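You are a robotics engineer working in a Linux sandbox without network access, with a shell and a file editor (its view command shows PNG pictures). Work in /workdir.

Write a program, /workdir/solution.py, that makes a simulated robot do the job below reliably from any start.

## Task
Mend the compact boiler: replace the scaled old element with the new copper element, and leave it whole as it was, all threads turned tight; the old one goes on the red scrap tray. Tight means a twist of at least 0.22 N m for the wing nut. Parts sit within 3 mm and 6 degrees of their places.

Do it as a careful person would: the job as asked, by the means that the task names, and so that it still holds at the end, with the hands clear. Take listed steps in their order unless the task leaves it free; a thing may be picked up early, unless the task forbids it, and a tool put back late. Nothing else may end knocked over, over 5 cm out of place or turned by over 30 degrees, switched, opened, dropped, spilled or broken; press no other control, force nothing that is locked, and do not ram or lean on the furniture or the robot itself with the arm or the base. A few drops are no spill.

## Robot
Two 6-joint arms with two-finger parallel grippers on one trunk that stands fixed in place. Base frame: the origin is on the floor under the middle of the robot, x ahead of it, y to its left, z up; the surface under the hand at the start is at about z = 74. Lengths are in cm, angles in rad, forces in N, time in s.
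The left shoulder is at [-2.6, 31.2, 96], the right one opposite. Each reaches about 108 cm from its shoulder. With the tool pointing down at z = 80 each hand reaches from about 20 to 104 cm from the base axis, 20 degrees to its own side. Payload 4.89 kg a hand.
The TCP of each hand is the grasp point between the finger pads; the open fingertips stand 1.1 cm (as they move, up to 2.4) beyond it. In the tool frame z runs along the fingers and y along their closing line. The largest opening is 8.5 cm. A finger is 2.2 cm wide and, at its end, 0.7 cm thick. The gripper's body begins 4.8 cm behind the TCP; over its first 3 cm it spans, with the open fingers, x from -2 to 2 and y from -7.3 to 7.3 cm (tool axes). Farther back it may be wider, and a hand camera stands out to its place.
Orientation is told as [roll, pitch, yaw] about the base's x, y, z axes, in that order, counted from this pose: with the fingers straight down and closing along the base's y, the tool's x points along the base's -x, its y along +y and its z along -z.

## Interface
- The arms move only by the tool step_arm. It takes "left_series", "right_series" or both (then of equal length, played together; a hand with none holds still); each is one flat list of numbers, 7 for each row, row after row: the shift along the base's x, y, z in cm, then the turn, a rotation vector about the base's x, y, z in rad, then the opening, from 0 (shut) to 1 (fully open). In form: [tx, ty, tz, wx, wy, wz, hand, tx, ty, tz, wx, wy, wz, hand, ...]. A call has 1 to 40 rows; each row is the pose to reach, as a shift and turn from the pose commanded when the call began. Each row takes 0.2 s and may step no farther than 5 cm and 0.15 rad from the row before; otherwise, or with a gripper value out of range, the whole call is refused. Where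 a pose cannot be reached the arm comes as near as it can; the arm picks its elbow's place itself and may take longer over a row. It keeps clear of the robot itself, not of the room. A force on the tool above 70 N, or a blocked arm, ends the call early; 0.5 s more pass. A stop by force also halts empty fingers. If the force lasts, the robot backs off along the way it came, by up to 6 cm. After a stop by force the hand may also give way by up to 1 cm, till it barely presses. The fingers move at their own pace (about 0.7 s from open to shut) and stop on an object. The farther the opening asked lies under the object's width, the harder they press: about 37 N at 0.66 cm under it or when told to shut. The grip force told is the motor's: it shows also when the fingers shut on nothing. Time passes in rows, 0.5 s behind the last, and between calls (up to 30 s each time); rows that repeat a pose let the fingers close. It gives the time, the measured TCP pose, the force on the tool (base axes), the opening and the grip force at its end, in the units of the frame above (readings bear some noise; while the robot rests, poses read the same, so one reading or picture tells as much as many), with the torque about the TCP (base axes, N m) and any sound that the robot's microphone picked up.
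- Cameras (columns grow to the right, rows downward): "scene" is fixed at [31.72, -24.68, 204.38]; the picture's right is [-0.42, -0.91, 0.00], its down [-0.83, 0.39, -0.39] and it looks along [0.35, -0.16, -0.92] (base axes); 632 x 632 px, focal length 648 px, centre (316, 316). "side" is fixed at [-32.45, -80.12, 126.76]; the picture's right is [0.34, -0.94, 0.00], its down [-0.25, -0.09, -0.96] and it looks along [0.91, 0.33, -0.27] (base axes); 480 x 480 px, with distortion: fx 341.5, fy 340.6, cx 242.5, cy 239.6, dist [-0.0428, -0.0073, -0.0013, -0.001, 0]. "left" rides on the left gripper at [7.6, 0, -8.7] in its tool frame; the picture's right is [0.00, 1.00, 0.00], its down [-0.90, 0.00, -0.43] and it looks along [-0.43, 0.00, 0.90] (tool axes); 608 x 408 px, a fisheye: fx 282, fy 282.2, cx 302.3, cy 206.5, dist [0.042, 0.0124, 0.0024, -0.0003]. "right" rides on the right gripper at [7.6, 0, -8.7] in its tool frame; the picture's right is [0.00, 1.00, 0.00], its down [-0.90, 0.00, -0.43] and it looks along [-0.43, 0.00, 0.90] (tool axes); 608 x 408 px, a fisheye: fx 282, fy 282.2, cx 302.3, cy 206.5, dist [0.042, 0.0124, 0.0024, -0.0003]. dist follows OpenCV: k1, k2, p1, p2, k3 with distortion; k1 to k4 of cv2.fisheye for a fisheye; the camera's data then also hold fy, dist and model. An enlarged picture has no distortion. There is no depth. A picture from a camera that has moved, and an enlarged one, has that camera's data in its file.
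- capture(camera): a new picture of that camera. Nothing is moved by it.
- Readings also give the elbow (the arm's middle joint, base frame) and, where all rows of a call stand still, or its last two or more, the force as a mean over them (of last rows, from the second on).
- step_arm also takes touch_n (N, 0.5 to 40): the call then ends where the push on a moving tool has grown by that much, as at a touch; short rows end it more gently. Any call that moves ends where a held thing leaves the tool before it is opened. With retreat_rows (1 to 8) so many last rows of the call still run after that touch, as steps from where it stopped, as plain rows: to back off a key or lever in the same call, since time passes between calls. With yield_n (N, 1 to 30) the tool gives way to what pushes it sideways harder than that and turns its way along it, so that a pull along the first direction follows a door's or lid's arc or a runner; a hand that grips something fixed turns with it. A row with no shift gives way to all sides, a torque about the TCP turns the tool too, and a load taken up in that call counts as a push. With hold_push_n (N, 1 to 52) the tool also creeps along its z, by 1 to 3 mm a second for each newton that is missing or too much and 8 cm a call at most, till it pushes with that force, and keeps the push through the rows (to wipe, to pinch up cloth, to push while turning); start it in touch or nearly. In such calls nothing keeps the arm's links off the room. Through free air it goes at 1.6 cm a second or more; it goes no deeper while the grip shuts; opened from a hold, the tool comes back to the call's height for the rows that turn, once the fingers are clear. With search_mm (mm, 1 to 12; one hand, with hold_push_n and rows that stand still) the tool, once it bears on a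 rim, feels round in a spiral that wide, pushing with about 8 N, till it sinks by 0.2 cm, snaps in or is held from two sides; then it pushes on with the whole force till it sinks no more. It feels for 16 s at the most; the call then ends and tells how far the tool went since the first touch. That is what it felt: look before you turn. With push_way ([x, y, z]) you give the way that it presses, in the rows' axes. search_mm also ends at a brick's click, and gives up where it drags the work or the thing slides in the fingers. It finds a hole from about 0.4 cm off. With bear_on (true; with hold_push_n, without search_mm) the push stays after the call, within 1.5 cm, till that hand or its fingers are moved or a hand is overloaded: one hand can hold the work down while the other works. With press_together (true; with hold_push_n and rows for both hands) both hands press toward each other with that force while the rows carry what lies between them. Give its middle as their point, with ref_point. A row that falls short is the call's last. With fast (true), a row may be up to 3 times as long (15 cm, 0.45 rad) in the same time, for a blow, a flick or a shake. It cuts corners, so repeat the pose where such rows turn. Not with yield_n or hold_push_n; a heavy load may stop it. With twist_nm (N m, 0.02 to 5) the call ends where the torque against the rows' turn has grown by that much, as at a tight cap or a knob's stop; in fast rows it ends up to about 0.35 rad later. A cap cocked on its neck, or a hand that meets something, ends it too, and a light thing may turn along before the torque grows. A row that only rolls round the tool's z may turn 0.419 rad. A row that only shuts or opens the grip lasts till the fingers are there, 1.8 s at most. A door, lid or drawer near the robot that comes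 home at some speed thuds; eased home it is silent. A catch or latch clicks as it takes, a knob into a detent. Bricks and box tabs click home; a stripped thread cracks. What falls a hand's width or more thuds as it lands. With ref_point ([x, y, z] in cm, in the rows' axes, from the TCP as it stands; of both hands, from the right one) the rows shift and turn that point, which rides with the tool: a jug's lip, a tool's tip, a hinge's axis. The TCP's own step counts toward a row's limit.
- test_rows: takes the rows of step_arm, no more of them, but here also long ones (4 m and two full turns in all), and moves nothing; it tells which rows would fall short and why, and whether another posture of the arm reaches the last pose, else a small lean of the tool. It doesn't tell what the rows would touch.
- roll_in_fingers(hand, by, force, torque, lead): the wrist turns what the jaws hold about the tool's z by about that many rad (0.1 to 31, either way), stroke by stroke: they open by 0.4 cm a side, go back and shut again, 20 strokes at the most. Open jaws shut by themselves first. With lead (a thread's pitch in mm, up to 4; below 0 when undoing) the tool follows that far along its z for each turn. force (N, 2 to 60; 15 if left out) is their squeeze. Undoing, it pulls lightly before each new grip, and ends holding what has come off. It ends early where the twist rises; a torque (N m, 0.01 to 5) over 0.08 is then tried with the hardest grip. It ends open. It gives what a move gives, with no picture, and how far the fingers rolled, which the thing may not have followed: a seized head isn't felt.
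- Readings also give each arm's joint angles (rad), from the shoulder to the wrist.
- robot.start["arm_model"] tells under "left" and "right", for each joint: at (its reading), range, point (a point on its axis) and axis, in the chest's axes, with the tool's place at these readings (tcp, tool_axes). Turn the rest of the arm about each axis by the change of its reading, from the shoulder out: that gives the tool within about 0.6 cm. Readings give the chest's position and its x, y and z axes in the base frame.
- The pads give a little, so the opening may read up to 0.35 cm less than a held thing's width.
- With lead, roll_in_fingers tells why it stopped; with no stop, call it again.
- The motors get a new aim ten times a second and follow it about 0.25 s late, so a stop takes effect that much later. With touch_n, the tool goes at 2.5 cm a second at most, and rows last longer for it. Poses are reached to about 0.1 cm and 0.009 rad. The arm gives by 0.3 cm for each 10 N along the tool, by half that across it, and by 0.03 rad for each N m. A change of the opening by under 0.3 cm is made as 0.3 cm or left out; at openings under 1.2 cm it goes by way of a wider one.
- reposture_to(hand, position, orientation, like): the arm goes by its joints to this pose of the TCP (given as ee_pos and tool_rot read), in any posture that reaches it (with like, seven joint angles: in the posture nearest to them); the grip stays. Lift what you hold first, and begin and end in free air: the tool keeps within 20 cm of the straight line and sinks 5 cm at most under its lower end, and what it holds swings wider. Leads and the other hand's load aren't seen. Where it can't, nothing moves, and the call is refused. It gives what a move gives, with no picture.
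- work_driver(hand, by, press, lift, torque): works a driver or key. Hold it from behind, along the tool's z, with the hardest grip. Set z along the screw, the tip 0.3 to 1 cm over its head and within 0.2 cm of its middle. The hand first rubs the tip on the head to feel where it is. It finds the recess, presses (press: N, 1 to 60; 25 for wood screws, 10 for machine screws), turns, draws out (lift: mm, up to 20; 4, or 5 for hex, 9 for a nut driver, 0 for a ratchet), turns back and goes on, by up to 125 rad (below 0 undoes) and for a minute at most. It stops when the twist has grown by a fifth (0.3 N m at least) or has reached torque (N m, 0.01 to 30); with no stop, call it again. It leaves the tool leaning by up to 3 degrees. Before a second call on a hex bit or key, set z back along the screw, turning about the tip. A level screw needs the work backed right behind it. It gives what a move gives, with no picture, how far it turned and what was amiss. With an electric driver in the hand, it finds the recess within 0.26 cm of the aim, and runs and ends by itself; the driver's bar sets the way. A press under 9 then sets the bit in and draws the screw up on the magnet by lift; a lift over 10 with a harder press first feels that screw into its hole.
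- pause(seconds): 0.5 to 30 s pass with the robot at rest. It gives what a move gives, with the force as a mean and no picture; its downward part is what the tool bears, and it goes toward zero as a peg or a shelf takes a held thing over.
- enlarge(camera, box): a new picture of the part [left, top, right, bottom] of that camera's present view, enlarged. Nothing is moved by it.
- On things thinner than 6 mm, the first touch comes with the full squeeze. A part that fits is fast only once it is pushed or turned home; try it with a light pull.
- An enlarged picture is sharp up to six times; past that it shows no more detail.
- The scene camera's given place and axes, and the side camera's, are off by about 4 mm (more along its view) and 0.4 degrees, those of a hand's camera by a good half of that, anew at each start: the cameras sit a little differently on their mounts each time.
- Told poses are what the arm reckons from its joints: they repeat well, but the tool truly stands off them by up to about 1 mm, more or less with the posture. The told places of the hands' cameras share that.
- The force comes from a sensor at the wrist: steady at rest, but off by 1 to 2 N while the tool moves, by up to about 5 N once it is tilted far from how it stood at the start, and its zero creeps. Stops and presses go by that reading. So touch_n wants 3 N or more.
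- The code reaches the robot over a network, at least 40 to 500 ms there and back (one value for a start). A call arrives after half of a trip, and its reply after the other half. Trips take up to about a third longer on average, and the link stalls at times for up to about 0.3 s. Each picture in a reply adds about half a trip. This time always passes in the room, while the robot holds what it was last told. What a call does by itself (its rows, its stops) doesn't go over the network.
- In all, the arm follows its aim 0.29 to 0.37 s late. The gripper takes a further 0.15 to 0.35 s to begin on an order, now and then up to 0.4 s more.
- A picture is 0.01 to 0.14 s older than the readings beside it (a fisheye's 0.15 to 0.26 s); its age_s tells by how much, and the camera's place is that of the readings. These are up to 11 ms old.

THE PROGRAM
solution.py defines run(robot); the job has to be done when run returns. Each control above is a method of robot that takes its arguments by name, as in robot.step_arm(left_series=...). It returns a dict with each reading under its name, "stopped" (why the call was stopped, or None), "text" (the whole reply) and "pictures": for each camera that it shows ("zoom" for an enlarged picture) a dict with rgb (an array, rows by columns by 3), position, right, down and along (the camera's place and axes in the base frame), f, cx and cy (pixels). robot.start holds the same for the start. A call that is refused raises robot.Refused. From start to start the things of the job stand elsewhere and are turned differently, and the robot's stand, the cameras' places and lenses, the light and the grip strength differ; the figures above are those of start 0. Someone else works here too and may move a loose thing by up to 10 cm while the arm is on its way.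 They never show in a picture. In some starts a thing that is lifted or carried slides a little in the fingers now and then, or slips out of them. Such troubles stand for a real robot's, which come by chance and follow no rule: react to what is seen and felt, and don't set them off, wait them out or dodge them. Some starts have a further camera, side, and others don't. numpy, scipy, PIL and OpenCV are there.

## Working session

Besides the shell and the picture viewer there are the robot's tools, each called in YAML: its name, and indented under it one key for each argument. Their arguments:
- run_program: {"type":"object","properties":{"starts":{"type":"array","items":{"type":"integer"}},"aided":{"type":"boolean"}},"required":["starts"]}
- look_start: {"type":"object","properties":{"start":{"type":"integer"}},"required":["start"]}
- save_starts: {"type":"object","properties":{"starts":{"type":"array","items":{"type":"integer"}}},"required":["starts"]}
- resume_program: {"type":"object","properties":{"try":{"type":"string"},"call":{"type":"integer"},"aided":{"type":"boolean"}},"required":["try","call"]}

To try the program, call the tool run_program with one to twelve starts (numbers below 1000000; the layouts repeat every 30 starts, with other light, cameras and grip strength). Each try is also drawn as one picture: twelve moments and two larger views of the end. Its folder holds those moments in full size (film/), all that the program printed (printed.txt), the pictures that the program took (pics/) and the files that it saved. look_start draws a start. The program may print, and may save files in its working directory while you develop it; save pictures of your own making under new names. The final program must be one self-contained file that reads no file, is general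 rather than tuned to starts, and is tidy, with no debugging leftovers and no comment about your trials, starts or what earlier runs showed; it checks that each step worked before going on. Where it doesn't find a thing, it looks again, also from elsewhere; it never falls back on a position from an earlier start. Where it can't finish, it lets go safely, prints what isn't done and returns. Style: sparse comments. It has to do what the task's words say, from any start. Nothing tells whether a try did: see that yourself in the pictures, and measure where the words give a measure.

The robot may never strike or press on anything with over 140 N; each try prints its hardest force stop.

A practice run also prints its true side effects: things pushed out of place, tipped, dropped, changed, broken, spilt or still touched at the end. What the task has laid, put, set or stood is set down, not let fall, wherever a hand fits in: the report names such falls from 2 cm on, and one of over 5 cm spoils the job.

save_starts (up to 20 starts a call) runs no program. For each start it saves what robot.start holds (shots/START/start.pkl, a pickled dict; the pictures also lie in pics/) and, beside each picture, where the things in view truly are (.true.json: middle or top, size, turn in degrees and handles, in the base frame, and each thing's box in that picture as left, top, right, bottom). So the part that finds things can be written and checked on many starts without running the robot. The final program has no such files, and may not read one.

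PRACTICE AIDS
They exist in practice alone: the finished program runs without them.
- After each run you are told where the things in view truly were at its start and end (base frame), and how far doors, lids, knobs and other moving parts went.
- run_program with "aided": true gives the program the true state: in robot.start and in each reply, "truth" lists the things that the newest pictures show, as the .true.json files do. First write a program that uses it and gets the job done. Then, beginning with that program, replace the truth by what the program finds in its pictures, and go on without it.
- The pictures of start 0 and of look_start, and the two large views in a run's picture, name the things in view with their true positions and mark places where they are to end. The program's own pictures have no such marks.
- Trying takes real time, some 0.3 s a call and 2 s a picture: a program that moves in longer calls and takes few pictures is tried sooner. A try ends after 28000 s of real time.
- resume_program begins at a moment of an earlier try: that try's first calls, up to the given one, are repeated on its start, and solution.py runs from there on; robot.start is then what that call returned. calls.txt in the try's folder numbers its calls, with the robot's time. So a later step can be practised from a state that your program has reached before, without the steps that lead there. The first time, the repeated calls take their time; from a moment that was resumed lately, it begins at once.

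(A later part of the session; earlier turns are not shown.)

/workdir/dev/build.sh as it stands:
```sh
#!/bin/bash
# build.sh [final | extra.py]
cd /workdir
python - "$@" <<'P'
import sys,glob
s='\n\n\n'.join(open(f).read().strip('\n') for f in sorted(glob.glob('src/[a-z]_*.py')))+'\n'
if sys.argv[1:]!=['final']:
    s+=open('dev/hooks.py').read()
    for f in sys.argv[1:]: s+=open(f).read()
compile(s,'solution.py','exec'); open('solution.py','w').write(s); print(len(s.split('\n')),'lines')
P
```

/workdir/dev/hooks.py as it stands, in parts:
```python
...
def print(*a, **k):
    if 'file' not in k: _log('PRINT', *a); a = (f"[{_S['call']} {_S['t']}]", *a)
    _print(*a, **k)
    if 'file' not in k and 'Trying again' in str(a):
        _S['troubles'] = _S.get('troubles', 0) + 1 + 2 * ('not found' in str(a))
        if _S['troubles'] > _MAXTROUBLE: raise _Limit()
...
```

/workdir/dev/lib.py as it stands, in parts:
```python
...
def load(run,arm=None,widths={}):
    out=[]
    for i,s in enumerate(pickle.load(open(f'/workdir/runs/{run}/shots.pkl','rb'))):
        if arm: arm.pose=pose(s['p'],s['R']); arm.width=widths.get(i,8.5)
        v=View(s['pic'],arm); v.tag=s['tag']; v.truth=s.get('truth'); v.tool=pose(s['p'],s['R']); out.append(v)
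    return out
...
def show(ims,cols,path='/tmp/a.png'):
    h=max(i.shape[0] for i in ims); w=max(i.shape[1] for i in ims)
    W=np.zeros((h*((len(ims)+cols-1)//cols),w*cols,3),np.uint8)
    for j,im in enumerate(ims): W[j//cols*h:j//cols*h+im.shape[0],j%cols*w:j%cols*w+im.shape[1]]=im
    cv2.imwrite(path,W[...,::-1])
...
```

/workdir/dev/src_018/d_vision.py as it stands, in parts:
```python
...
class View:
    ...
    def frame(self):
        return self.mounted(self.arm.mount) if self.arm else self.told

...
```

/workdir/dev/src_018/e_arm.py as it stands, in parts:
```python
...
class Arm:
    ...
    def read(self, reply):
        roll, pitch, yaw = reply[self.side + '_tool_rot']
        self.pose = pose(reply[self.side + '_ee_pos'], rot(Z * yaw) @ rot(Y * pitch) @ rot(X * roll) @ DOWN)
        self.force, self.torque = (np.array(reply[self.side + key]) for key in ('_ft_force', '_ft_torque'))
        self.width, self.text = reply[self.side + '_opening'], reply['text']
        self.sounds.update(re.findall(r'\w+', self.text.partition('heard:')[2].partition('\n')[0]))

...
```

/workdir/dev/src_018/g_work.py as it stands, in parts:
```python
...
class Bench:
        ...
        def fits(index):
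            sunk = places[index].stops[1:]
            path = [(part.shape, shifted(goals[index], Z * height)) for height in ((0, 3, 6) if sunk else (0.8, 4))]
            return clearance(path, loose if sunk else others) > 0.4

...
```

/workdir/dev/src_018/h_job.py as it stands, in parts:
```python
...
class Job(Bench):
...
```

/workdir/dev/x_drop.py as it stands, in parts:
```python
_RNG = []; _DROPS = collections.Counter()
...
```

```bash
cd /workdir; show(){ awk -v a=$2 -v b=$3 '{n=substr($0,2,4)+0; if(n>=a&&n<=b) print}' runs/$1/log.txt | cut -c1-${4:-230}; }; echo == 61; show 019_start61 150 185; echo == 71; show 019_start71 131 145
```

```text
== 61
[ 150  454.9]    l n=2 {'touch_n': 6} p=[  6.44 -26.38  87.88] r=[-0.   -0.6  -0.47] f=[ 0.9 -0.7 -1.3] tz=0.05 w=3.6 g=0.0 
[ 151  456.5]    l n=1  p=[  6.43 -26.38  87.87] r=[-0.01 -0.6  -0.47] f=[ 0.6 -0.9 -1.3] tz=0.07 w=2.04 g=48.2 
[ 152  459.1]    l n=9  p=[  6.48 -26.46  90.86] r=[-0.   -0.6  -0.47] f=[ 0.9 -0.9 -4.2] tz=0.05 w=2.04 g=47.6 
[ 152  459.1] >> put ('boiler', array([ 0. ,  0. , 90.2]), 0.0)
[ 152  459.1] >> lower ('boiler', array([ 0. ,  0. , 90.2]), 0.0)
[ 153  464.0]    l n=20  p=[ -0.55   0.51 105.  ] r=[ 0.01 -0.6  -0.73] f=[ 1.5 -0.9 -4.3] tz=0.01 w=2.04 g=47.7 
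[ 154  464.0] check_grip new element: seen 0.55 at [  0.08  -0.09 101.67] yaw -1.2 moved [ 0.02 -0.01  0.03] ERR [0.01 0.02 0.17] yaw -0.7 tilt 1.4/1 
[ 155  464.0] check boiler: seen 0.57 at [ 0.1  -0.08  0.  ] yaw 0.1 moved [0.02 0.02 0.  ] ERR [-1.21 -0.13  0.3 ] yaw 0.6 tilt 0.0/0 
[ 156  469.1]    l n=18 {'touch_n': 5} p=[-0.55  0.4  96.42] r=[ 0.01 -0.58 -0.71] f=[ 0.9 -0.8 -3.6] tz=0.04 w=2.04 g=48.1 
[ 157  470.2]    l n=2 {'touch_n': 5} p=[-0.42  0.42 95.78] r=[ 0.01 -0.58 -0.7 ] f=[ 0.5 -0.8 -4.2] tz=0.06 w=2.04 g=47.8 
[ 158  470.2] check_grip new element: seen 0.60 at [ 0.24 -0.15 92.39] yaw 0.2 moved [ 0.06 -0.04 -0.05] ERR [ 0.16 -0.    0.19] yaw -0.3 tilt 0.7/0 
[ 159  470.2] check boiler: seen 0.47 at [ 0.16 -0.09  0.  ] yaw -0.1 moved [ 0.06 -0.    0.  ] ERR [-1.15 -0.13  0.3 ] yaw 0.4 tilt 0.0/0 
[ 160  472.2]    l n=2 {'touch_n': 5} p=[-0.54  0.44 95.02] r=[ 0.02 -0.57 -0.71] f=[ 0.8 -0.7 -3.8] tz=0.04 w=2.04 g=47.5 
[ 161  473.4]    l n=2 {'touch_n': 5} p=[-0.4   0.48 94.53] r=[ 0.01 -0.57 -0.71] f=[ 1.  -0.8 -3.1] tz=0.02 w=2.04 g=47.6 
[ 162  475.1]    l n=7 {'touch_n': 3.5} p=[-0.43  0.45 93.73] r=[ 0.01 -0.58 -0.71] f=[ 0.9 -1.3 -2.9] tz=0.05 w=2.04 g=47.9 stopped in row 6 (left hand): the force on the tool changed by as much as was asked
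[ 162  475.1] << lower True height 0.13 ERR [ 0.2  -0.04  0.13] yaw -0.8 tilt 0.2/0
[ 163  476.7]    l n=1  p=[-0.43  0.45 93.73] r=[ 0.01 -0.58 -0.71] f=[ 0.7 -1.1 -1.1] tz=0.07 w=3.6 g=0.0 
[ 164  479.3]    l n=6 {'touch_n': 10} p=[-2.08  1.96 97.07] r=[ 0.01 -0.58 -0.71] f=[ 1.2 -1.1 -1.4] tz=0.02 w=3.6 g=0.0 
[ 165  479.3] check new element: seen 0.54 at [ 0.34 -0.27 90.2 ] yaw -1.5 moved [ 0.15 -0.15  0.  ] ERR [ 0.25 -0.18  0.  ] yaw -2.0 tilt 0.0/0 
[ 166  479.3] check boiler: seen 0.60 at [ 0.15 -0.08  0.  ] yaw -0.3 moved [-0.01  0.01  0.  ] ERR [-1.16 -0.12  0.3 ] yaw 0.2 tilt 0.0/0 
[ 166  479.3] PRINT Trying again: the new element sits askew.
[ 167  482.5]    l n=6 {'touch_n': 10} p=[ -3.68   3.48 100.47] r=[ 0.01 -0.58 -0.71] f=[ 0.7 -0.7 -1.9] tz=0.02 w=3.6 g=0.1 
[ 167  482.5] >> pick new element (2.16, 0.0)
[ 168  486.9]    l n=17  p=[ 0.35 -0.31 97.35] r=[0.   0.   0.03] f=[ 0.5 -0.2  0. ] tz=0.0 w=3.6 g=0.0 
[ 169  486.9] check new element: seen 0.58 at [ 0.2  -0.05 90.2 ] yaw 0.3 moved [-0.14  0.2   0.  ] ERR [0.1  0.03 0.  ] yaw -0.2 tilt 0.0/0 
[ 170  488.4]    l n=2  p=[ 0.24 -0.05 95.67] r=[0.   0.   0.07] f=[ 0.7 -0.9 -1.1] tz=0.0 w=3.6 g=0.1 
[ 171  490.0]    l n=4 {'touch_n': 6} p=[ 0.18 -0.04 94.11] r=[ 0.   -0.    0.07] f=[ 0.8 -0.3 -0.3] tz=0.01 w=3.6 g=0.0 
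[ 172  491.1]    l n=2 {'touch_n': 6} p=[ 0.21 -0.06 93.63] r=[ 0.   -0.01  0.06] f=[-0.1 -0.8  4.6] tz=-0.01 w=3.6 g=0.0 
[ 173  493.9]    l n=1  p=[ 0.19 -0.06 93.39] r=[-0.   -0.    0.07] f=[ 0.4 -0.7 -0.8] tz=0.0 w=2.04 g=48.1 
[ 174  496.4]    l n=9  p=[ 0.22 -0.08 96.42] r=[-0.   -0.    0.07] f=[ 0.5 -0.6 -4.2] tz=-0.02 w=2.04 g=47.4 
[ 175  499.2]    l n=10  p=[  0.21  -0.02 104.9 ] r=[-0.   -0.    0.07] f=[ 0.1 -0.5 -3.3] tz=-0.01 w=2.04 g=47.9 
[ 175  499.2] >> put ('boiler', array([ 0. ,  0. , 90.2]), 0.0)
[ 175  499.2] >> lower ('boiler', array([ 0. ,  0. , 90.2]), 0.0)
[ 176  501.3]    l n=6  p=[  0.15  -0.12 104.87] r=[-0.   -0.    0.06] f=[ 0.4 -0.4 -3.6] tz=-0.02 w=2.04 g=47.5 
[ 177  501.3] check_grip new element: seen 0.69 at [  0.11  -0.09 101.9 ] yaw -0.1 moved [-0.05  0.03  0.16] ERR [ 0.1  -0.03  0.11] yaw 0.4 tilt 0.1/0 
[ 178  501.3] check boiler: seen 0.63 at [ 0.12 -0.07  0.  ] yaw -0.3 moved [-0.03  0.01  0.  ] ERR [-1.18 -0.11  0.3 ] yaw 0.3 tilt 0.0/0 
[ 179  506.3]    l n=18 {'touch_n': 5} p=[ 0.17 -0.05 95.97] r=[0.01 0.   0.06] f=[ 0.5 -1.4 -3.5] tz=0.01 w=2.04 g=47.8 
[ 180  508.4]    l n=2 {'touch_n': 5} p=[ 0.12 -0.11 95.29] r=[-0.   -0.    0.06] f=[ 0.8 -0.8 -2.9] tz=0.01 w=2.04 g=47.7 
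[ 181  508.4] check_grip new element: seen 0.72 at [ 0.1  -0.11 92.27] yaw -0.1 moved [ 0.03 -0.02 -0.05] ERR [0.1  0.06 0.07] yaw 0.4 tilt 0.1/0 
[ 182  508.4] check boiler: seen 0.61 at [ 0.15 -0.08  0.  ] yaw -0.1 moved [ 0.03 -0.    0.  ] ERR [-1.16 -0.12  0.3 ] yaw 0.4 tilt 0.0/0 
[ 183  510.2]    l n=2 {'touch_n': 5} p=[ 0.24 -0.07 94.69] r=[-0.   -0.    0.06] f=[ 1.  -0.9 -2.7] tz=0.0 w=2.04 g=48.1 
[ 184  511.4]    l n=2 {'touch_n': 5} p=[ 0.13 -0.1  94.22] r=[ 0.   -0.01  0.05] f=[ 0.8 -0.3 -2.8] tz=0.01 w=2.04 g=47.7 
[ 185  513.4]    l n=8 {'touch_n': 3.5} p=[ 0.16 -0.1  93.27] r=[ 0.   -0.    0.06] f=[ 0.4 -0.4 -2.1] tz=-0.01 w=2.04 g=47.6 stopped in row 7 (left hand): the force on the tool changed by as much as was asked
[ 185  513.4] << lower True height 0.05 ERR [ 0.15 -0.01  0.05] yaw 0.5 tilt 0.1/0
== 71
[ 131  423.7] check clamp frame: seen 0.59 at [-8.61 -8.63 90.2 ] yaw -0.0 moved [-0.02  0.01  0.  ] ERR [ 0.   -0.05 -0.01] yaw -0.4 tilt 0.0/0 
[ 131  423.7] >> pick old element (2.16, 0.0)
[ 132  429.2]    l n=19  p=[-0.57 -0.01 97.25] r=[ 0.   -0.15 -0.16] f=[-0.3  1.1 -0.4] tz=-0.03 w=3.65 g=0.0 
[ 133  429.2] check old element: seen 0.61 at [ 0.18  0.07 90.2 ] yaw 0.1 moved [-0.    0.09  0.  ] ERR [0.08 0.11 0.  ] yaw -0.2 tilt 0.0/0 
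[ 134  431.0]    l n=2  p=[-0.3   0.07 95.71] r=[ 0.   -0.15 -0.16] f=[-0.6  0.1  0.7] tz=0.0 w=3.65 g=0.0 
[ 135  432.7]    l n=4 {'touch_n': 6} p=[-0.08  0.02 94.06] r=[-0.   -0.15 -0.17] f=[-0.2  2.   0.3] tz=-0.04 w=3.65 g=0.0 
[ 136  434.1]    l n=2 {'touch_n': 6} p=[-0.04  0.07 93.65] r=[-0.   -0.15 -0.16] f=[-0.5 -0.1  1. ] tz=-0.02 w=3.65 g=0.0 stopped in row 2 (left hand): the force on the tool changed by as much as was asked
[ 136  434.1] PRINT Trying again: the fingers met something on their way to the old element.
[ 137  436.7]    l n=6 {'touch_n': 10} p=[-0.62  0.07 97.62] r=[-0.   -0.15 -0.16] f=[0.4 0.8 0.1] tz=-0.03 w=3.65 g=0.1 
[ 138  439.4]    l n=9  p=[-9.33  5.26 99.81] r=[ 0.01 -0.   -0.25] f=[ 0.   0.  -0.3] tz=0.0 w=8.53 g=0.0 
[ 139  439.4] check left wing nut: seen 0.83 at [-8.67  5.39 90.2 ] yaw -89.9 moved [0.02 0.15 0.  ] ERR [0.02 0.1  0.06] yaw -0.3 tilt 0.0/0 
[ 140  442.4]    l n=7  p=[-9.25  1.94 99.87] r=[-0.   0.  -0.3] f=[-0.3  1.2 -0.6] tz=-0.01 w=8.53 g=0.1 
[ 141  442.4] check right wing nut: seen 0.83 at [-8.61  1.92 90.2 ] yaw -89.7 moved [ 0.02 -0.    0.  ] ERR [0.01 0.07 0.06] yaw -0.1 tilt 0.0/0 
[ 142  446.2]    l n=11  p=[-12.21  -7.65 106.02] r=[ 0.   -0.   -0.43] f=[ 0.1  0.8 -0.4] tz=-0.03 w=8.53 g=0.0 
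[ 143  446.2] check clamp frame: seen 0.67 at [-8.62 -8.53 90.2 ] yaw 0.1 moved [-0.   0.1  0. ] ERR [-0.    0.05 -0.01] yaw -0.2 tilt 0.0/0 
[ 143  446.2] >> locate old element
[ 144  449.7]    l n=11  p=[ -3.44   0.53 101.91] r=[-0.    0.   -0.31] f=[-0.1  0.7 -0.2] tz=-0.01 w=8.53 g=0.3 
[ 145  449.7] check old element: seen 0.76 at [ 0.12  0.04 90.2 ] yaw 0.2 moved [-0.06 -0.02  0.  ] ERR [0.02 0.09 0.  ] yaw -0.1 tilt 0.0/0 
[ 145  449.7] >> pick old element (2.16, 0.0)
```

```bash
cd /workdir && cat > dev/show.sh <<'E'
#!/bin/bash
# show.sh run from to [all]
awk -v a=$2 -v b=$3 '{n=substr($0,2,4)+0; if(n>=a&&n<=b) print}' /workdir/runs/$1/log.txt | if [ -z "$4" ]; then grep -E -v " n=[0-9]+ .*g=[0-9.-]+ $"; else cat; fi | cut -c1-${5:-240}
E
chmod +x dev/show.sh; echo == 61; dev/show.sh 019_start61 264 290; echo == 68; dev/show.sh 019_start68 42 72; echo == 69; dev/show.sh 019_start69 152 200
```

```text
== 61
[ 266  717.5] >> put ('boiler', array([ 0. , -7.8, 91.1]), 0.0)
[ 266  717.5] >> lower ('boiler', array([ 0. , -7.8, 91.1]), 0.0)
[ 267  720.3]    l n=10  p=[ 0.17 -7.91 97.08] r=[ 0.   -0.01 -0.2 ] f=[ 0.9 -0.1 -0.5] tz=0.0 w=0.0 g=38.1 stopped in row 10 (left hand): the held thing left the tool; the commanded pose is now the measured one
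[ 267  720.3] PRINT Trying again: the right wing nut slipped out of the fingers.
[ 269  724.3] >> tighten right wing nut
[ 269  724.3] >> locate right wing nut
[ 271  727.0] scan right wing nut cpu 3 0.65 [ 0.32 -7.91 92.47] t0.01 | 0.62 [ 1.19 -8.26 90.89] t0.08 | 0.60 [ 0.52 -7.99 92.13] t2.08 | 0.58 [ 0.46 -7.98 92.22] t2.12 ERR [ 0.39 -0.1  -0.43] yaw 0.2 tilt 0.7/0
[ 275  751.9] measure right wing nut cpu 2 0.61 [ 0.04 -7.81 93.03] t0.01 | 0.61 [ 0.04 -7.81 93.03] t0.01 | 0.61 [ 0.04 -7.81 93.03] t0.01 | 0.61 [ 0.04 -7.81 93.03] t0.01 ERR [ 0.11 -0.03  0.13] yaw 0.5 tilt 0.6/0
[ 277  760.8] check right wing nut: seen 0.88 at [ 0.02 -7.75 91.98] yaw -106.5 moved [-0.01  0.06  0.  ] ERR [0.09 0.03 0.13] yaw 0.0 tilt 0.0/0 
== 68
[  43  126.8]    l n=9  p=[ 0.04  0.02 97.79] r=[0.   0.   0.05] f=[-0.3 -0.9 -0.6] tz=-0.02 w=3.96 g=49.7 heard: pop
[  44  129.1] >> put ('tube', array([0., 0., 0.]), 0.0)
[  44  129.1] >> lower ('tube', array([0., 0., 0.]), 0.0)
[  45  132.9]    l n=20  p=[-10.12 -33.12 102.4 ] r=[ 0.    0.   -0.48] f=[ 0.2 -0.8  0.3] tz=0.01 w=0.3 g=2.1 heard: thud, thud | stopped in row 16 (left hand): the held thing left the tool; the commanded pose is now the measured one
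[  45  132.9] PRINT Trying again: the thermostat slipped out of the fingers.
[  49  141.4] check new element: seen 0.67 at [  9.09 -27.85  84.55] yaw -65.1 moved [0.02 0.04 0.  ] ERR [0.02 0.13 0.17] yaw -0.4 tilt 6.2/6 
[  49  141.4] >> locate thermostat
[  51  145.7] scan thermostat cpu 4 0.57 [-20.39 -46.96  75.58] t1.63 | 0.57 [-20.39 -46.96  75.57] t1.63 | 0.43 [-19.61 -42.77  78.88] t2.64 | 0.39 [-20.   -45.67  76.55] t1.09 ERR [ 0.07 -0.28 -0.42] yaw -2.8 tilt 93.2/90
[  55  162.1] measure thermostat cpu 3 0.64 [-20.33 -46.54  75.99] t1.56 | 0.64 [-20.33 -46.54  76.  ] t1.56 | 0.64 [-20.33 -46.54  76.  ] t1.56 | 0.52 [-20.27 -46.45  76.01] t1.60 ERR [ 0.11  0.14 -0.01] yaw -1.6 tilt 89.2/90
[  55  162.1] >> pick thermostat (4.0, 0.25)
[  57  170.8] check thermostat: seen 0.83 at [-18.67 -44.08  75.99] yaw 38.2 moved [-0.04  0.02  0.  ] ERR [ 0.06  0.17 -0.05] yaw -16.1 tilt 89.2/90 
[  62  179.1] >> put ('tube', array([0., 0., 0.]), 0.0)
[  62  179.1] >> lower ('tube', array([0., 0., 0.]), 0.0)
[  64  185.9] check_grip thermostat: seen 0.78 at [-10.23 -32.98  93.22] yaw -45.2 moved [-0.04  0.07  0.01] ERR [-0.05  0.05  0.16] yaw -34.5 tilt 0.2/1 
[  65  185.9] check tube: seen 0.89 at [-10.36 -32.9   83.6 ] yaw 1.3 moved [-0.17  0.19  0.  ]  
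[  68  193.1]    l n=19 {'touch_n': 3.5} p=[-11.2  -32.49  85.35] r=[-0.   -1.   -0.48] f=[-1.2 -3.1  4.1] tz=0.36 w=3.96 g=50.0 stopped in row 19 (left hand): the force on the tool changed by as much as was asked
[  68  193.1] << lower True height 0.12 ERR [-0.02  0.11  0.16] yaw -34.5 tilt 0.2/1
[  71  196.9] check thermostat: seen 0.44 at [ -9.92 -33.21  83.6 ] yaw -43.0 moved [ 0.49 -0.27  0.  ] ERR [ 0.38 -0.16  0.03] yaw -32.3 tilt 0.0/0 
[  71  196.9] >> locate thermostat
== 69
[ 154  464.9] >> put ('boiler', array([ 0. ,  0. , 90.2]), 0.0)
[ 154  464.9] >> lower ('boiler', array([ 0. ,  0. , 90.2]), 0.0)
[ 155  466.6]    r n=20  p=[ 11.09 -26.98 102.19] r=[ 0.   -0.   -0.38] f=[0.2 0.9 0.4] tz=-0.01 w=0.0 g=30.6 stopped in row 5 (right hand): the held thing left the tool; the commanded pose is now the measured one
[ 155  466.6] PRINT Trying again: the new element slipped out of the fingers.
[ 157  470.8] >> locate new element
[ 159  475.1] scan new element cpu 8 0.55 [ 16.66 -20.87  77.69] t1.53 | 0.55 [ 16.66 -20.87  77.7 ] t1.53 | 0.55 [ 16.66 -20.87  77.69] t1.53 | 0.55 [ 16.66 -20.87  77.69] t1.53 ERR [-0.06 -0.04  0.19] yaw 6.2 tilt 87.7/86
[ 163  499.2] measure new element cpu 6 0.35 [ 16.82 -20.66  77.79] t1.50 | 0.35 [ 16.82 -20.66  77.79] t1.50 | 0.34 [ 16.77 -20.53  77.27] t1.50 | 0.32 [ 16.83 -20.68  77.7 ] t1.50 ERR [0.19 0.06 0.29] yaw 6.0 tilt 86.1/86
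[ 163  499.2] >> pick new element (0.76, 1.2)
[ 165  513.2] check new element: seen 0.55 at [ 18.56 -18.17  78.  ] yaw 62.5 moved [-0.03 -0.06  0.  ] ERR [ 0.16 -0.    0.29] yaw 6.2 tilt 86.1/86 
[ 170  521.8] >> put ('board', array([-10.5, -23.5,  84.4]), 0.0)
[ 170  521.8] >> lower ('board', array([-10.5, -23.5,  84.4]), 0.0)
[ 172  528.0] check_grip new element: seen 0.55 at [-10.22 -23.38  86.86] yaw 30.2 moved [ 0.24 -0.03 -0.06] ERR [-0.1   0.01  0.16] yaw -1.1 tilt 1.5/0 
[ 174  532.2]    r n=8 {'touch_n': 3.5} p=[-14.51 -22.37  80.34] r=[-0.   -1.17 -0.02] f=[1.7 4.7 2.9] tz=-0.49 w=0.77 g=38.1 stopped in row 6 (right hand): the force on the tool changed by as much as was asked
[ 174  532.2] << lower True height 0.11 ERR [-0.11  0.05  0.12] yaw -1.0 tilt 0.2/2
[ 176  536.2] >> locate new element
[ 178  541.2] scan new element cpu 8 0.63 [-10.23 -23.21  81.35] t0.02 | 0.63 [-10.23 -23.21  81.35] t0.02 | 0.63 [-10.23 -23.21  81.35] t0.02 | 0.63 [-10.23 -23.21  81.35] t0.02 ERR [ 0.06 -0.06  0.15] yaw -0.5 tilt 1.3/1
[ 182  565.1] measure new element cpu 6 0.47 [-10.25 -23.2   81.41] t0.03 | 0.47 [-10.25 -23.2   81.41] t0.03 | 0.47 [-10.25 -23.2   81.41] t0.03 | 0.47 [-10.25 -23.2   81.41] t0.03 ERR [ 0.04 -0.04  0.21] yaw -0.1 tilt 1.5/1
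[ 182  565.1] >> pick new element (2.16, 0.0)
[ 184  576.5] check new element: seen 0.69 at [-10.3  -23.1   84.39] yaw 31.5 moved [0.   0.03 0.  ] ERR [0.05 0.07 0.1 ] yaw 0.2 tilt 0.0/1 
[ 189  585.0] >> put ('boiler', array([ 0. ,  0. , 90.2]), 0.0)
[ 189  585.0] >> lower ('boiler', array([ 0. ,  0. , 90.2]), 0.0)
[ 191  589.7] check_grip new element: seen 0.76 at [  0.15   0.04 101.84] yaw 0.4 moved [-0.04 -0.03  0.17] ERR [ 0.08 -0.01  0.15] yaw 0.1 tilt 0.5/1 
[ 192  589.7] check boiler: seen 0.68 at [ 0.08 -0.01  0.  ] yaw 0.3 moved [-0.06 -0.03  0.  ] ERR [-0.93  0.66  0.3 ] yaw -0.0 tilt 0.0/0 
[ 195  596.3] check_grip new element: seen 0.76 at [ 0.01 -0.02 92.4 ] yaw -0.1 moved [ 0.01 -0.02 -0.04] ERR [0.07 0.03 0.2 ] yaw 0.6 tilt 0.2/0 
[ 196  596.3] check boiler: seen 0.63 at [ 0.07 -0.04  0.  ] yaw 0.4 moved [-0.02 -0.03  0.  ] ERR [-0.96  0.63  0.3 ] yaw 0.0 tilt 0.0/0 
[ 199  601.5]    r n=7 {'touch_n': 3.5} p=[ 0.01 -0.01 93.32] r=[ 0.01 -0.02  0.25] f=[-0.3 -0.3 -1.5] tz=0.03 w=2.05 g=37.6 stopped in row 6 (right hand): the force on the tool changed by as much as was asked
[ 199  601.5] << lower True height 0.13 ERR [ 0.09 -0.08  0.13] yaw 0.1 tilt 0.2/0
```

```bash
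cd /workdir && ls pics | head -30; ls runs/001_start0/pics | head -30; ls runs/003_start8/pics | head
```

```text
001_zoom.png
002_zoom.png
003_zoom.png
006_zoom.png
007_zoom.png
008_zoom.png
005_zoom.png
017_zoom.png
```

```bash
cd /workdir && python -c "
from PIL import Image
import glob
fs=sorted(glob.glob('runs/001_start0/pics/*.png'))+sorted(glob.glob('runs/003_start8/pics/*.png'))
ims=[Image.open(f).convert('RGB') for f in fs]; print([(f,i.size) for f,i in zip(fs,ims)])
W=Image.new('RGB',(1600,800))
for k,i in enumerate(ims):
    i.thumbnail((400,400)); W.paste(i,(400*(k%4),400*(k//4)))
W.save('/tmp/a.png')"
```

```text
[('runs/001_start0/pics/001_zoom.png', (632, 632)), ('runs/001_start0/pics/002_zoom.png', (632, 632)), ('runs/001_start0/pics/003_zoom.png', (632, 632)), ('runs/001_start0/pics/006_zoom.png', (632, 632)), ('runs/001_start0/pics/007_zoom.png', (632, 632)), ('runs/001_start0/pics/008_zoom.png', (480, 480)), ('runs/003_start8/pics/005_zoom.png', (608, 608)), ('runs/003_start8/pics/017_zoom.png', (608, 608))]
```

View /tmp/a.png

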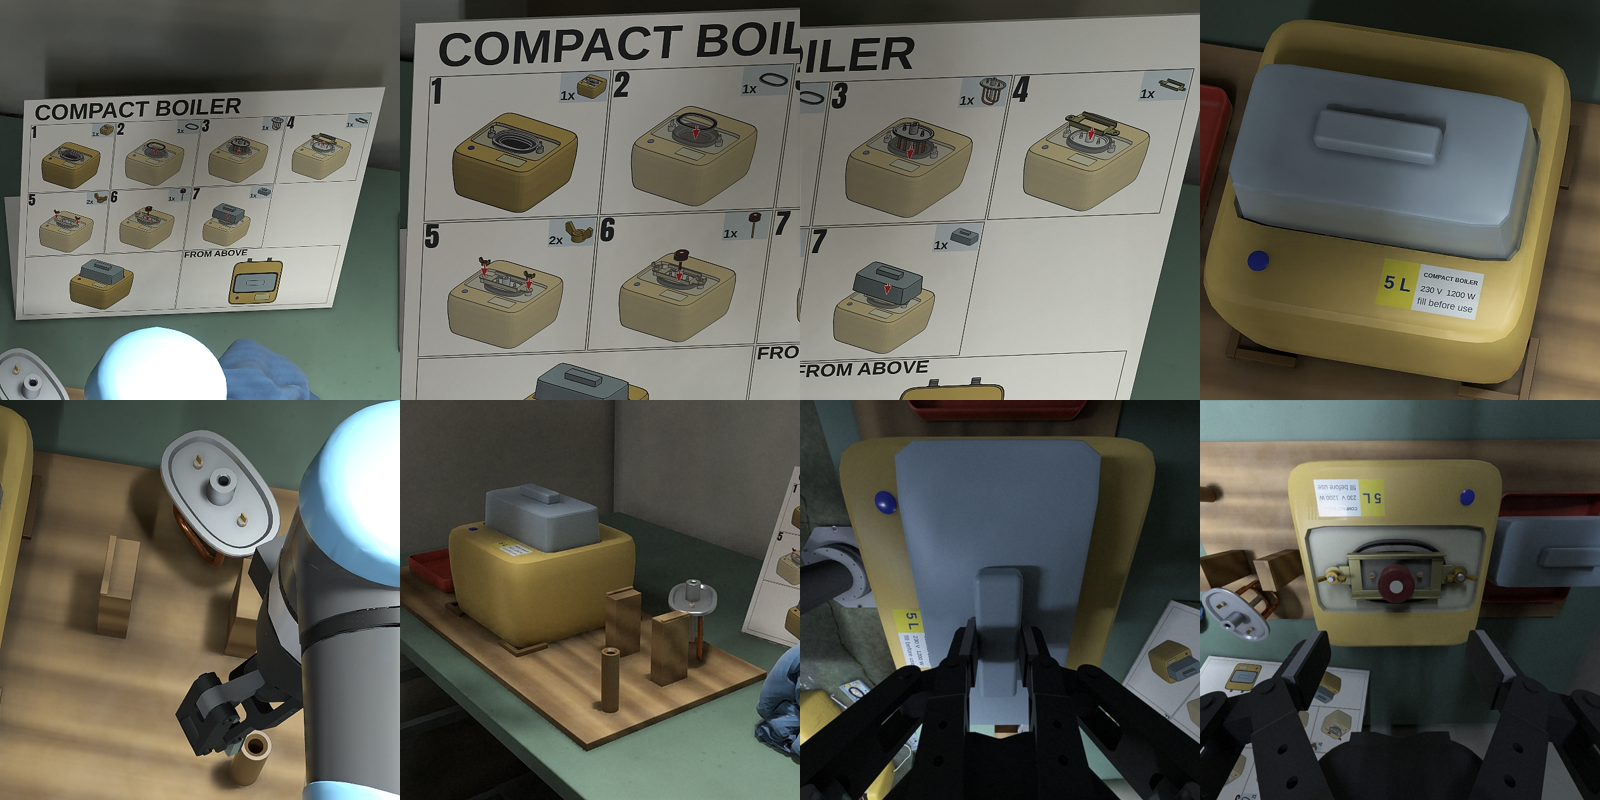

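```bash
cd /workdir && cat > dev/audit.py <<'E'
"""First and last true pose of every part in aided runs, in the boiler's frame."""
import sys,pickle,numpy as np,math,re
np.set_printoptions(precision=2,suppress=True,linewidth=200)
def recs(d):
    f=open(f'{d}/fits.pkl','rb')
    while True:
        try: yield pickle.load(f)
        except EOFError: return
for d in sys.argv[1:]:
    first,last,B={}, {},None
    for r in recs(d):
        tr=r['truth'] or []
        for t in tr:
            if t['name']=='compact boiler' and 'centre' in t: B=t
        if B is None: continue
        a=math.radians(B['yaw']+90); R=np.array([[math.cos(a),-math.sin(a),0],[math.sin(a),math.cos(a),0],[0,0,1]])
        for t in tr:
            if 'centre' not in t: continue
            p=R.T@(np.array(t['centre'])-B['centre']); n=t['name']
            if n=='wing nut': n+=' L' if p[1]>0 else ' R'
            if n.startswith('wing') and abs(p[0]+1)>2: continue
            v=(p,t['yaw']-B['yaw'],t.get('tilt'),r['call']); first.setdefault(n,v); last[n]=v
    out=[]
    for n in last:
        if n in('compact boiler','scrap tray','scaled old element'): continue
        f=first['scaled old element'] if n=='new copper element' else first[n]; l=last[n]
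        out.append(f"{n.split()[-1] if 'nut' not in n else 'nut'+n[-1]} {np.linalg.norm((l[0]-f[0])[:2]):.2f}/{(l[0]-f[0])[2]:+.2f} {((l[1]-f[1]+180)%360-180):.0f}°t{l[2]}")
    tz=[abs(float(x)) for x in re.findall(r'n=1  .*tz=(\S+) w=1\.[3-9]',open(f'{d}/log.txt').read())]
    print(d.split('/')[-1],' | '.join(out),'tz',sorted(tz)[-3:])
print(list(first))
E
python dev/audit.py runs/018_* runs/019_*
```

```text
Traceback (most recent call last):
  File "/workdir/dev/audit.py", line 22, in <module>
    v=(p,t['yaw']-B['yaw'],t.get('tilt'),r['call']); first.setdefault(n,v); last[n]=v
         ~^^^^^^^
KeyError: 'yaw'
```

```bash
cd /workdir && sed -i "s/v=(p,t\['yaw'\]-B/v=(p,t.get('yaw',B['yaw'])-B/" dev/audit.py && python dev/audit.py runs/018_* runs/019_*
```

```text
018_start32 element 0.14/+0.00 179°t0 | cover 0.14/+0.00 -1°t0 | board 0.10/+0.00 0°t0 | frame 0.14/+0.00 0°t0 | nutL 0.00/+0.00 73°t0 | nutR 0.14/+0.00 60°t0 | thermostat 0.14/+0.00 -1°t0 | t-shirt 0.14/+0.00 0°tNone | leaflet 0.14/+0.00 0°t0 | gasket 0.14/+0.00 0°t0 tz [0.39, 0.4, 0.46]
018_start35 element 0.10/+0.00 -179°t0 | cover 0.10/+0.00 0°t0 | board 0.10/+0.00 0°t0 | gasket 0.10/+0.00 0°t0 | frame 0.10/+0.00 -1°t0 | nutL 0.10/+0.00 75°t0 | nutR 0.10/+0.00 58°t0 | thermostat 0.10/+0.00 0°t0 | t-shirt 0.10/+0.00 0°tNone | leaflet 0.00/+0.00 0°t0 tz [0.35, 0.36, 0.37]
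018_start36 element 0.10/+0.00 0°t0 | cover 0.10/+0.00 0°t0 | board 0.10/+0.00 0°t0 | gasket 0.10/+0.00 0°t0 | frame 0.10/+0.00 0°t0 | nutL 0.10/+0.00 75°t0 | nutR 0.10/+0.00 58°t0 | thermostat 0.10/+0.00 -1°t0 | t-shirt 0.10/+0.00 0°tNone | leaflet 0.10/+0.00 0°t0 tz [0.35, 0.36, 0.43]
018_start40 element 0.14/+0.00 -180°t0 | cover 0.10/+0.00 2°t0 | board 0.14/+0.00 0°t0 | frame 0.10/+0.00 0°t0 | nutL 0.10/+0.00 103°t0 | nutR 0.14/+0.00 105°t0 | thermostat 0.10/+0.00 -1°t0 | t-shirt 0.10/+0.00 0°tNone | gasket 0.14/+0.00 0°t0 tz [0.37, 0.4, 0.46]
018_start44 element 0.14/+0.00 -1°t0 | cover 0.10/+0.00 -1°t0 | board 0.10/+0.00 0°t0 | gasket 0.10/+0.00 0°t0 | frame 0.10/+0.00 0°t0 | nutL 0.00/+0.00 69°t0 | nutR 0.10/+0.00 73°t0 | thermostat 0.10/+0.00 -1°t0 | t-shirt 0.10/+0.00 0°tNone tz [0.36, 0.39, 0.46]
018_start7 element 0.00/+0.00 -1°t0 | cover 0.00/+0.00 0°t0 | board 0.00/+0.00 0°t0 | gasket 0.00/+0.00 0°t0 | frame 0.10/+0.00 0°t0 | nutL 0.00/+0.00 74°t0 | nutR 0.10/+0.00 58°t0 | thermostat 0.00/+0.00 -2°t0 | t-shirt 0.00/+0.00 0°tNone | leaflet 0.14/+0.00 0°t0 tz [0.38, 0.39, 0.45]
019_start60 element 0.00/+0.00 0°t0 | cover 0.00/+0.00 0°t0 | board 0.00/+0.00 0°t0 | frame 0.14/+0.00 0°t0 | nutL 0.10/+0.00 106°t0 | nutR 0.00/+0.00 103°t0 | thermostat 0.00/+0.00 0°t0 | t-shirt 0.10/+0.00 0°tNone | leaflet 0.10/+0.00 0°t0 | gasket 0.00/+0.00 1°t0 tz [0.38, 0.4, 0.43]
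019_start61 element 0.00/+0.00 -180°t0 | cover 0.10/+0.00 0°t0 | board 0.10/+0.00 0°t0 | gasket 0.14/+0.00 0°t0 | frame 0.14/+0.00 0°t0 | nutL 0.14/+0.00 76°t0 | nutR 0.10/+0.00 57°t0 | thermostat 0.14/+0.00 0°t0 | t-shirt 0.10/+0.00 0°tNone | leaflet 0.00/+0.00 0°t0 tz [0.36, 0.37, 0.41]
019_start62 element 0.23/+0.00 -180°t0 | cover 0.15/+0.00 2°t0 | board 0.10/+0.00 1°t0 | frame 0.23/+0.00 0°t0 | nutL 0.14/+0.00 73°t0 | nutR 0.27/+0.00 58°t0 | thermostat 0.15/+0.00 1°t0 | t-shirt 1.07/+0.00 0°tNone | leaflet 0.86/+0.00 1°t0 | gasket 0.15/+0.00 0°t0 tz [0.35, 0.4, 0.41]
019_start63 element 0.12/+0.00 -180°t0 | cover 0.10/+0.00 1°t0 | board 0.14/+0.00 1°t0 | frame 0.10/+0.00 0°t0 | nutL 0.24/+0.00 105°t0 | nutR 0.14/+0.00 90°t0 | thermostat 0.10/+0.00 -2°t0 | t-shirt 0.88/+0.00 0°tNone | leaflet 0.10/+0.00 0°t0 | gasket 0.10/+0.00 0°t0 tz [0.38, 0.38, 0.4]
019_start64 element 0.15/+0.00 -179°t0 | cover 0.15/+0.00 0°t0 | board 0.11/+0.00 1°t0 | gasket 0.15/+0.00 0°t0 | frame 0.10/+0.00 0°t0 | nutL 0.18/+0.00 75°t0 | nutR 0.18/+0.00 59°t0 | thermostat 0.15/+0.00 1°t0 | t-shirt 0.86/+0.00 0°tNone tz [0.37, 0.38, 0.39]
019_start65 element 0.10/+0.00 -180°t0 | cover 0.10/+0.00 0°t0 | board 0.10/+0.00 0°t0 | gasket 0.14/+0.00 0°t0 | frame 0.10/+0.00 0°t0 | nutL 0.14/+0.00 75°t0 | nutR 0.10/+0.00 60°t0 | thermostat 0.10/+0.00 1°t0 | t-shirt 0.00/+0.00 0°tNone | leaflet 0.10/+0.00 0°t0 tz [0.37, 0.38, 0.39]
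019_start66 element 0.00/+0.00 0°t0 | cover 0.00/+0.00 0°t0 | board 0.10/+0.00 0°t0 | gasket 0.00/+0.00 0°t0 | frame 0.00/+0.00 0°t0 | nutL 0.00/+0.00 74°t0 | nutR 0.00/+0.00 60°t0 | thermostat 0.00/+0.00 0°t0 | t-shirt 0.14/+0.00 0°tNone | leaflet 0.14/+0.00 0°t0 tz [0.36, 0.37, 0.41]
019_start68 element 0.10/+0.00 -180°t0 | cover 0.10/+0.00 0°t0 | board 0.10/+0.00 0°t0 | gasket 0.10/+0.00 0°t0 | frame 0.10/+0.00 0°t0 | nutL 0.10/+0.00 73°t0 | nutR 0.10/+0.00 59°t0 | thermostat 0.10/+0.00 -146°t0 | t-shirt 0.10/+0.00 0°tNone | leaflet 0.00/+0.00 0°t0 tz [0.38, 0.42, 0.43]
019_start69 element 0.10/+0.00 -180°t0 | cover 0.00/+0.00 0°t0 | board 0.10/+0.00 0°t0 | frame 0.00/+0.00 0°t0 | nutL 0.10/+0.00 117°t0 | nutR 0.10/+0.00 106°t0 | thermostat 0.00/+0.00 -1°t0 | t-shirt 0.10/+0.00 0°tNone | leaflet 0.10/+0.00 0°t0 | gasket 0.00/+0.00 0°t0 tz [0.38, 0.46, 0.48]
019_start71 element 0.10/+0.00 -1°t0 | cover 0.00/+0.00 -1°t0 | board 0.00/+0.00 0°t0 | gasket 0.00/+0.00 0°t0 | frame 0.10/+0.00 0°t0 | nutL 0.00/+0.00 74°t0 | nutR 0.00/+0.00 74°t0 | thermostat 0.00/+0.00 1°t0 | t-shirt 0.00/+0.00 0°tNone | leaflet 0.00/+0.00 0°t0 tz [0.4, 0.42, 0.43]
019_start72 element 0.20/+0.00 -179°t0 | cover 0.10/+0.00 0°t0 | board 0.14/+0.00 0°t0 | gasket 0.10/+0.00 0°t0 | frame 0.10/+0.00 0°t0 | nutL 0.00/+0.00 59°t0 | nutR 0.00/+0.00 60°t0 | thermostat 0.10/+0.00 0°t0 | t-shirt 0.10/+0.00 0°tNone | leaflet 0.10/+0.00 0°t0 tz [0.35, 0.38, 0.42]
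019_start73 element 0.14/+0.00 0°t0 | cover 0.00/+0.00 0°t0 | board 0.00/+0.00 0°t0 | t-shirt 0.00/+0.00 0°tNone | t-shirt 0.70/+2.00 3°t0 | frame 0.00/+0.00 0°t0 | nutL 0.00/+0.00 120°t0 | nutR 0.00/+0.00 104°t0 | thermostat 0.00/+0.00 1°t0 | gasket 0.00/+0.00 0°t0 tz [0.36, 0.36, 0.41]
['new copper element', 'service cover', 'compact boiler', 'repair board', 'scrap tray', 'blue t-shirt', 'folded blue t-shirt', 'clamp frame', 'wing nut L', 'wing nut R', 'stem thermostat', 'scaled old element', 'oval gasket']
```

```bash
cd /workdir && cat dev/see.py | head -40; cat dev/resume.py; cat dev/x_drop.py; cat dev/x2.py dev/x3.py; ls runs/019_start68/pics | head -40
```

```text
import sys; sys.path.insert(0,'dev')
from lib import *
ims=[]
run=sys.argv[1]; calls=list(map(int,sys.argv[2:]))
for r in records(run):
    if r['call'] in calls:
        if run.startswith('017'):
            for v in r['views']: pass
        vs,oth=views_of(r,run)
        for v in vs: ims.append(overlay(v,[(globals()[r['shape']],r['T'])],oth,up=600/v.rgb.shape[1],gamma=0.7))
show(ims,3)
"""resume.py run call layout side 'step name' [unseen part names] -> dev/x_res.py"""
import sys; sys.path.insert(0,'dev')
from lib import *
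run,call,n,side,step,*unseen=sys.argv[1:]
R=[r for r in records(run) if r['call']<=int(call) and r['kind'] in('check','calibrate','measure','check_grip')]
P={r['name']:r['T'].round(5).tolist() for r in R}; st=pickle.load(open(f'shots/{n}/start.pkl','rb'))
open('dev/x_res.py','w').write(f'''
_P={P!r}
_MODEL={ {k:dict(point=np.array(v['point']).tolist()) for k,v in st['arm_model'].items() if k in('left','right')}!r}
_run2=run
def run(robot):
    s=robot.start; s.setdefault('arm_model',_MODEL)
    s['pictures']={{c:robot.capture(camera=c)['pictures'][c] for c in('left','right')}}; _S['pic']=1
    _run2(robot)
_steps=Job.steps
def _restore(s):
    s.board.T=s.boiler.T=np.array(_P['boiler']); s.move_boiler(s.boiler.T); s.tray.T=s.board.T@flat(0,26.5,BOARD_TOP)
    s.new.T=s.board.T@flat(2,-26,84.4)
    for p in s.cover,*s.nuts,s.frame,s.old,s.thermostat: p.T=site(p.seats[0])
    for p in *s.parts,s.tray,s.tube:
        if p.name in _P: p.T=np.array(_P[p.name])
    for p in s.parts: p.fixed=p.seated(); p.seen=p.name not in {unseen!r}
    s.arm=s.arms[{side=="right"}]; s.arm.set_jaw(WIDE)
def steps(s):
    yield 'restore',_restore,s
    yield from itertools.dropwhile(lambda x:x[0]!={step!r},_steps(s))
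Job.steps=steps
''')

_RNG = []; _DROPS = collections.Counter()
_travel, _play = Job.travel, Arm.play
def _t(s, goal, *a):
    if not _RNG: _RNG.append(np.random.default_rng(int(abs(s.robot.start['left_ee_pos'][0]) * 100) + _SEED))
    s.arm.inject = bool(s.arm.part) and _DROPS[s.arm.part.name] > 0
    try: _travel(s, goal, *a)
    finally: s.arm.inject = False
def _p(s, rows, **k):
    if not getattr(s, 'inject', False): return _play(s, rows, **k)
    s.inject = False; _DROPS[s.part.name] -= 1; cut = int(_RNG[0].integers(0, max(1, len(rows) - 5))); _S['troubles'] = -1
    _log('INJECT', s.part.name, cut, len(rows))
    _play(s, rows[:cut] + [(T, min(8.5, s.width + 1.0)) for T, _ in (rows + rows[-1:] * 4)[cut:cut + 4]]); s.set_jaw(0)
Job.travel, Arm.play = _t, _p
def _drop(name, n=1): _DROPS[name] += n
_SEED = 0

def _steps(self):
    yield 'survey', self.survey
    yield 'cover', self.remove, self.cover
    yield 'cal', self.calibrate
    yield 'tube', self.free_tube
    yield 'd', _drop, 'thermostat'
    yield 'thermo out', self.remove, self.thermostat
    yield 'd', _drop, 'left wing nut'
    yield 'nut', self.remove, self.nuts[0]
    for k in range(2):
        yield 'd', _drop, 'left wing nut'
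        yield 'nut', self.bring, self.nuts[0], resting(self.boiler, [(-8.8, -6 + 10 * k)], BOILER_TOP, ACROSS)
    yield 'd', _drop, 'thermostat'
    yield 'thermo in', self.refit, self.thermostat
    yield 'away', self.withdraw
Job.steps=_steps

def _steps(self):
    yield 'fit the new element', self.renew
    for k in range(2):
        yield 'd', _drop, 'new element'
        yield 'out', self.remove, self.new
        yield 'd', _drop, 'new element'
        yield 'in', self.refit, self.new
    yield 'd', _drop, 'clamp frame'
    yield 'frame', self.refit, self.frame
    yield 'd', _drop, 'clamp frame'
    yield 'frame', self.remove, self.frame
    yield 'away', self.withdraw
_MAXTROUBLE = 4
000_left.json
000_left.png
000_right.json
000_right.png
000_scene.json
000_scene.png
000_side.json
000_side.png
004_scene.json
004_scene.png
007_zoom.json
007_zoom.png
009_zoom.json
009_zoom.png
012_zoom.json
012_zoom.png
015_zoom.json
015_zoom.png
025_left.json
025_left.png
031_zoom.json
031_zoom.png
034_zoom.json
034_zoom.png
036_zoom.json
036_zoom.png
039_left.json
039_left.png
042_left.json
042_left.png
045_zoom.json
045_zoom.png
047_zoom.json
047_zoom.png
050_zoom.json
050_zoom.png
063_zoom.json
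063_zoom.png
066_left.json
066_left.png
```

```bash
cd /workdir && cat > dev/x4.py <<'E'

_steps0 = Job.steps
_PLAN = [('take the cover off', 'cover'), ('take the thermostat off', 'thermostat'), ('take the left wing nut off', 'left wing nut'),
         ('take the right wing nut off', 'right wing nut'), ('take the clamp frame off', 'clamp frame'), ('put the old element on the scrap tray', 'old element'),
         ('fit the new element', 'new element'), ('fit the clamp frame', 'clamp frame'), ('screw the left wing nut on', 'left wing nut'),
         ('screw the right wing nut on', 'right wing nut'), ('fit the thermostat', 'thermostat'), ('fit the cover', 'cover')]
_WEIGHT = np.array([1.5, 1, .6, .6, 1.5, 1.5, .8, 1.5, .6, .6, 1, 1.5]); _COUNT = 3
def _steps4(self):
    _RNG.append(np.random.default_rng(int(self.robot.start['pictures']['scene']['rgb'].astype(int).sum()) % 100000 + _SEED))
    chosen = dict(_PLAN[k] for k in _RNG[0].choice(12, _COUNT, False, _WEIGHT / _WEIGHT.sum()))
    for step in _steps0(self):
        if step[0] in chosen: yield 'd', _drop, chosen[step[0]]
        yield step
Job.steps = _steps4
_MAXTROUBLE = 6
E
dev/build.sh dev/x_drop.py dev/x4.py
```

```text
1712 lines
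```

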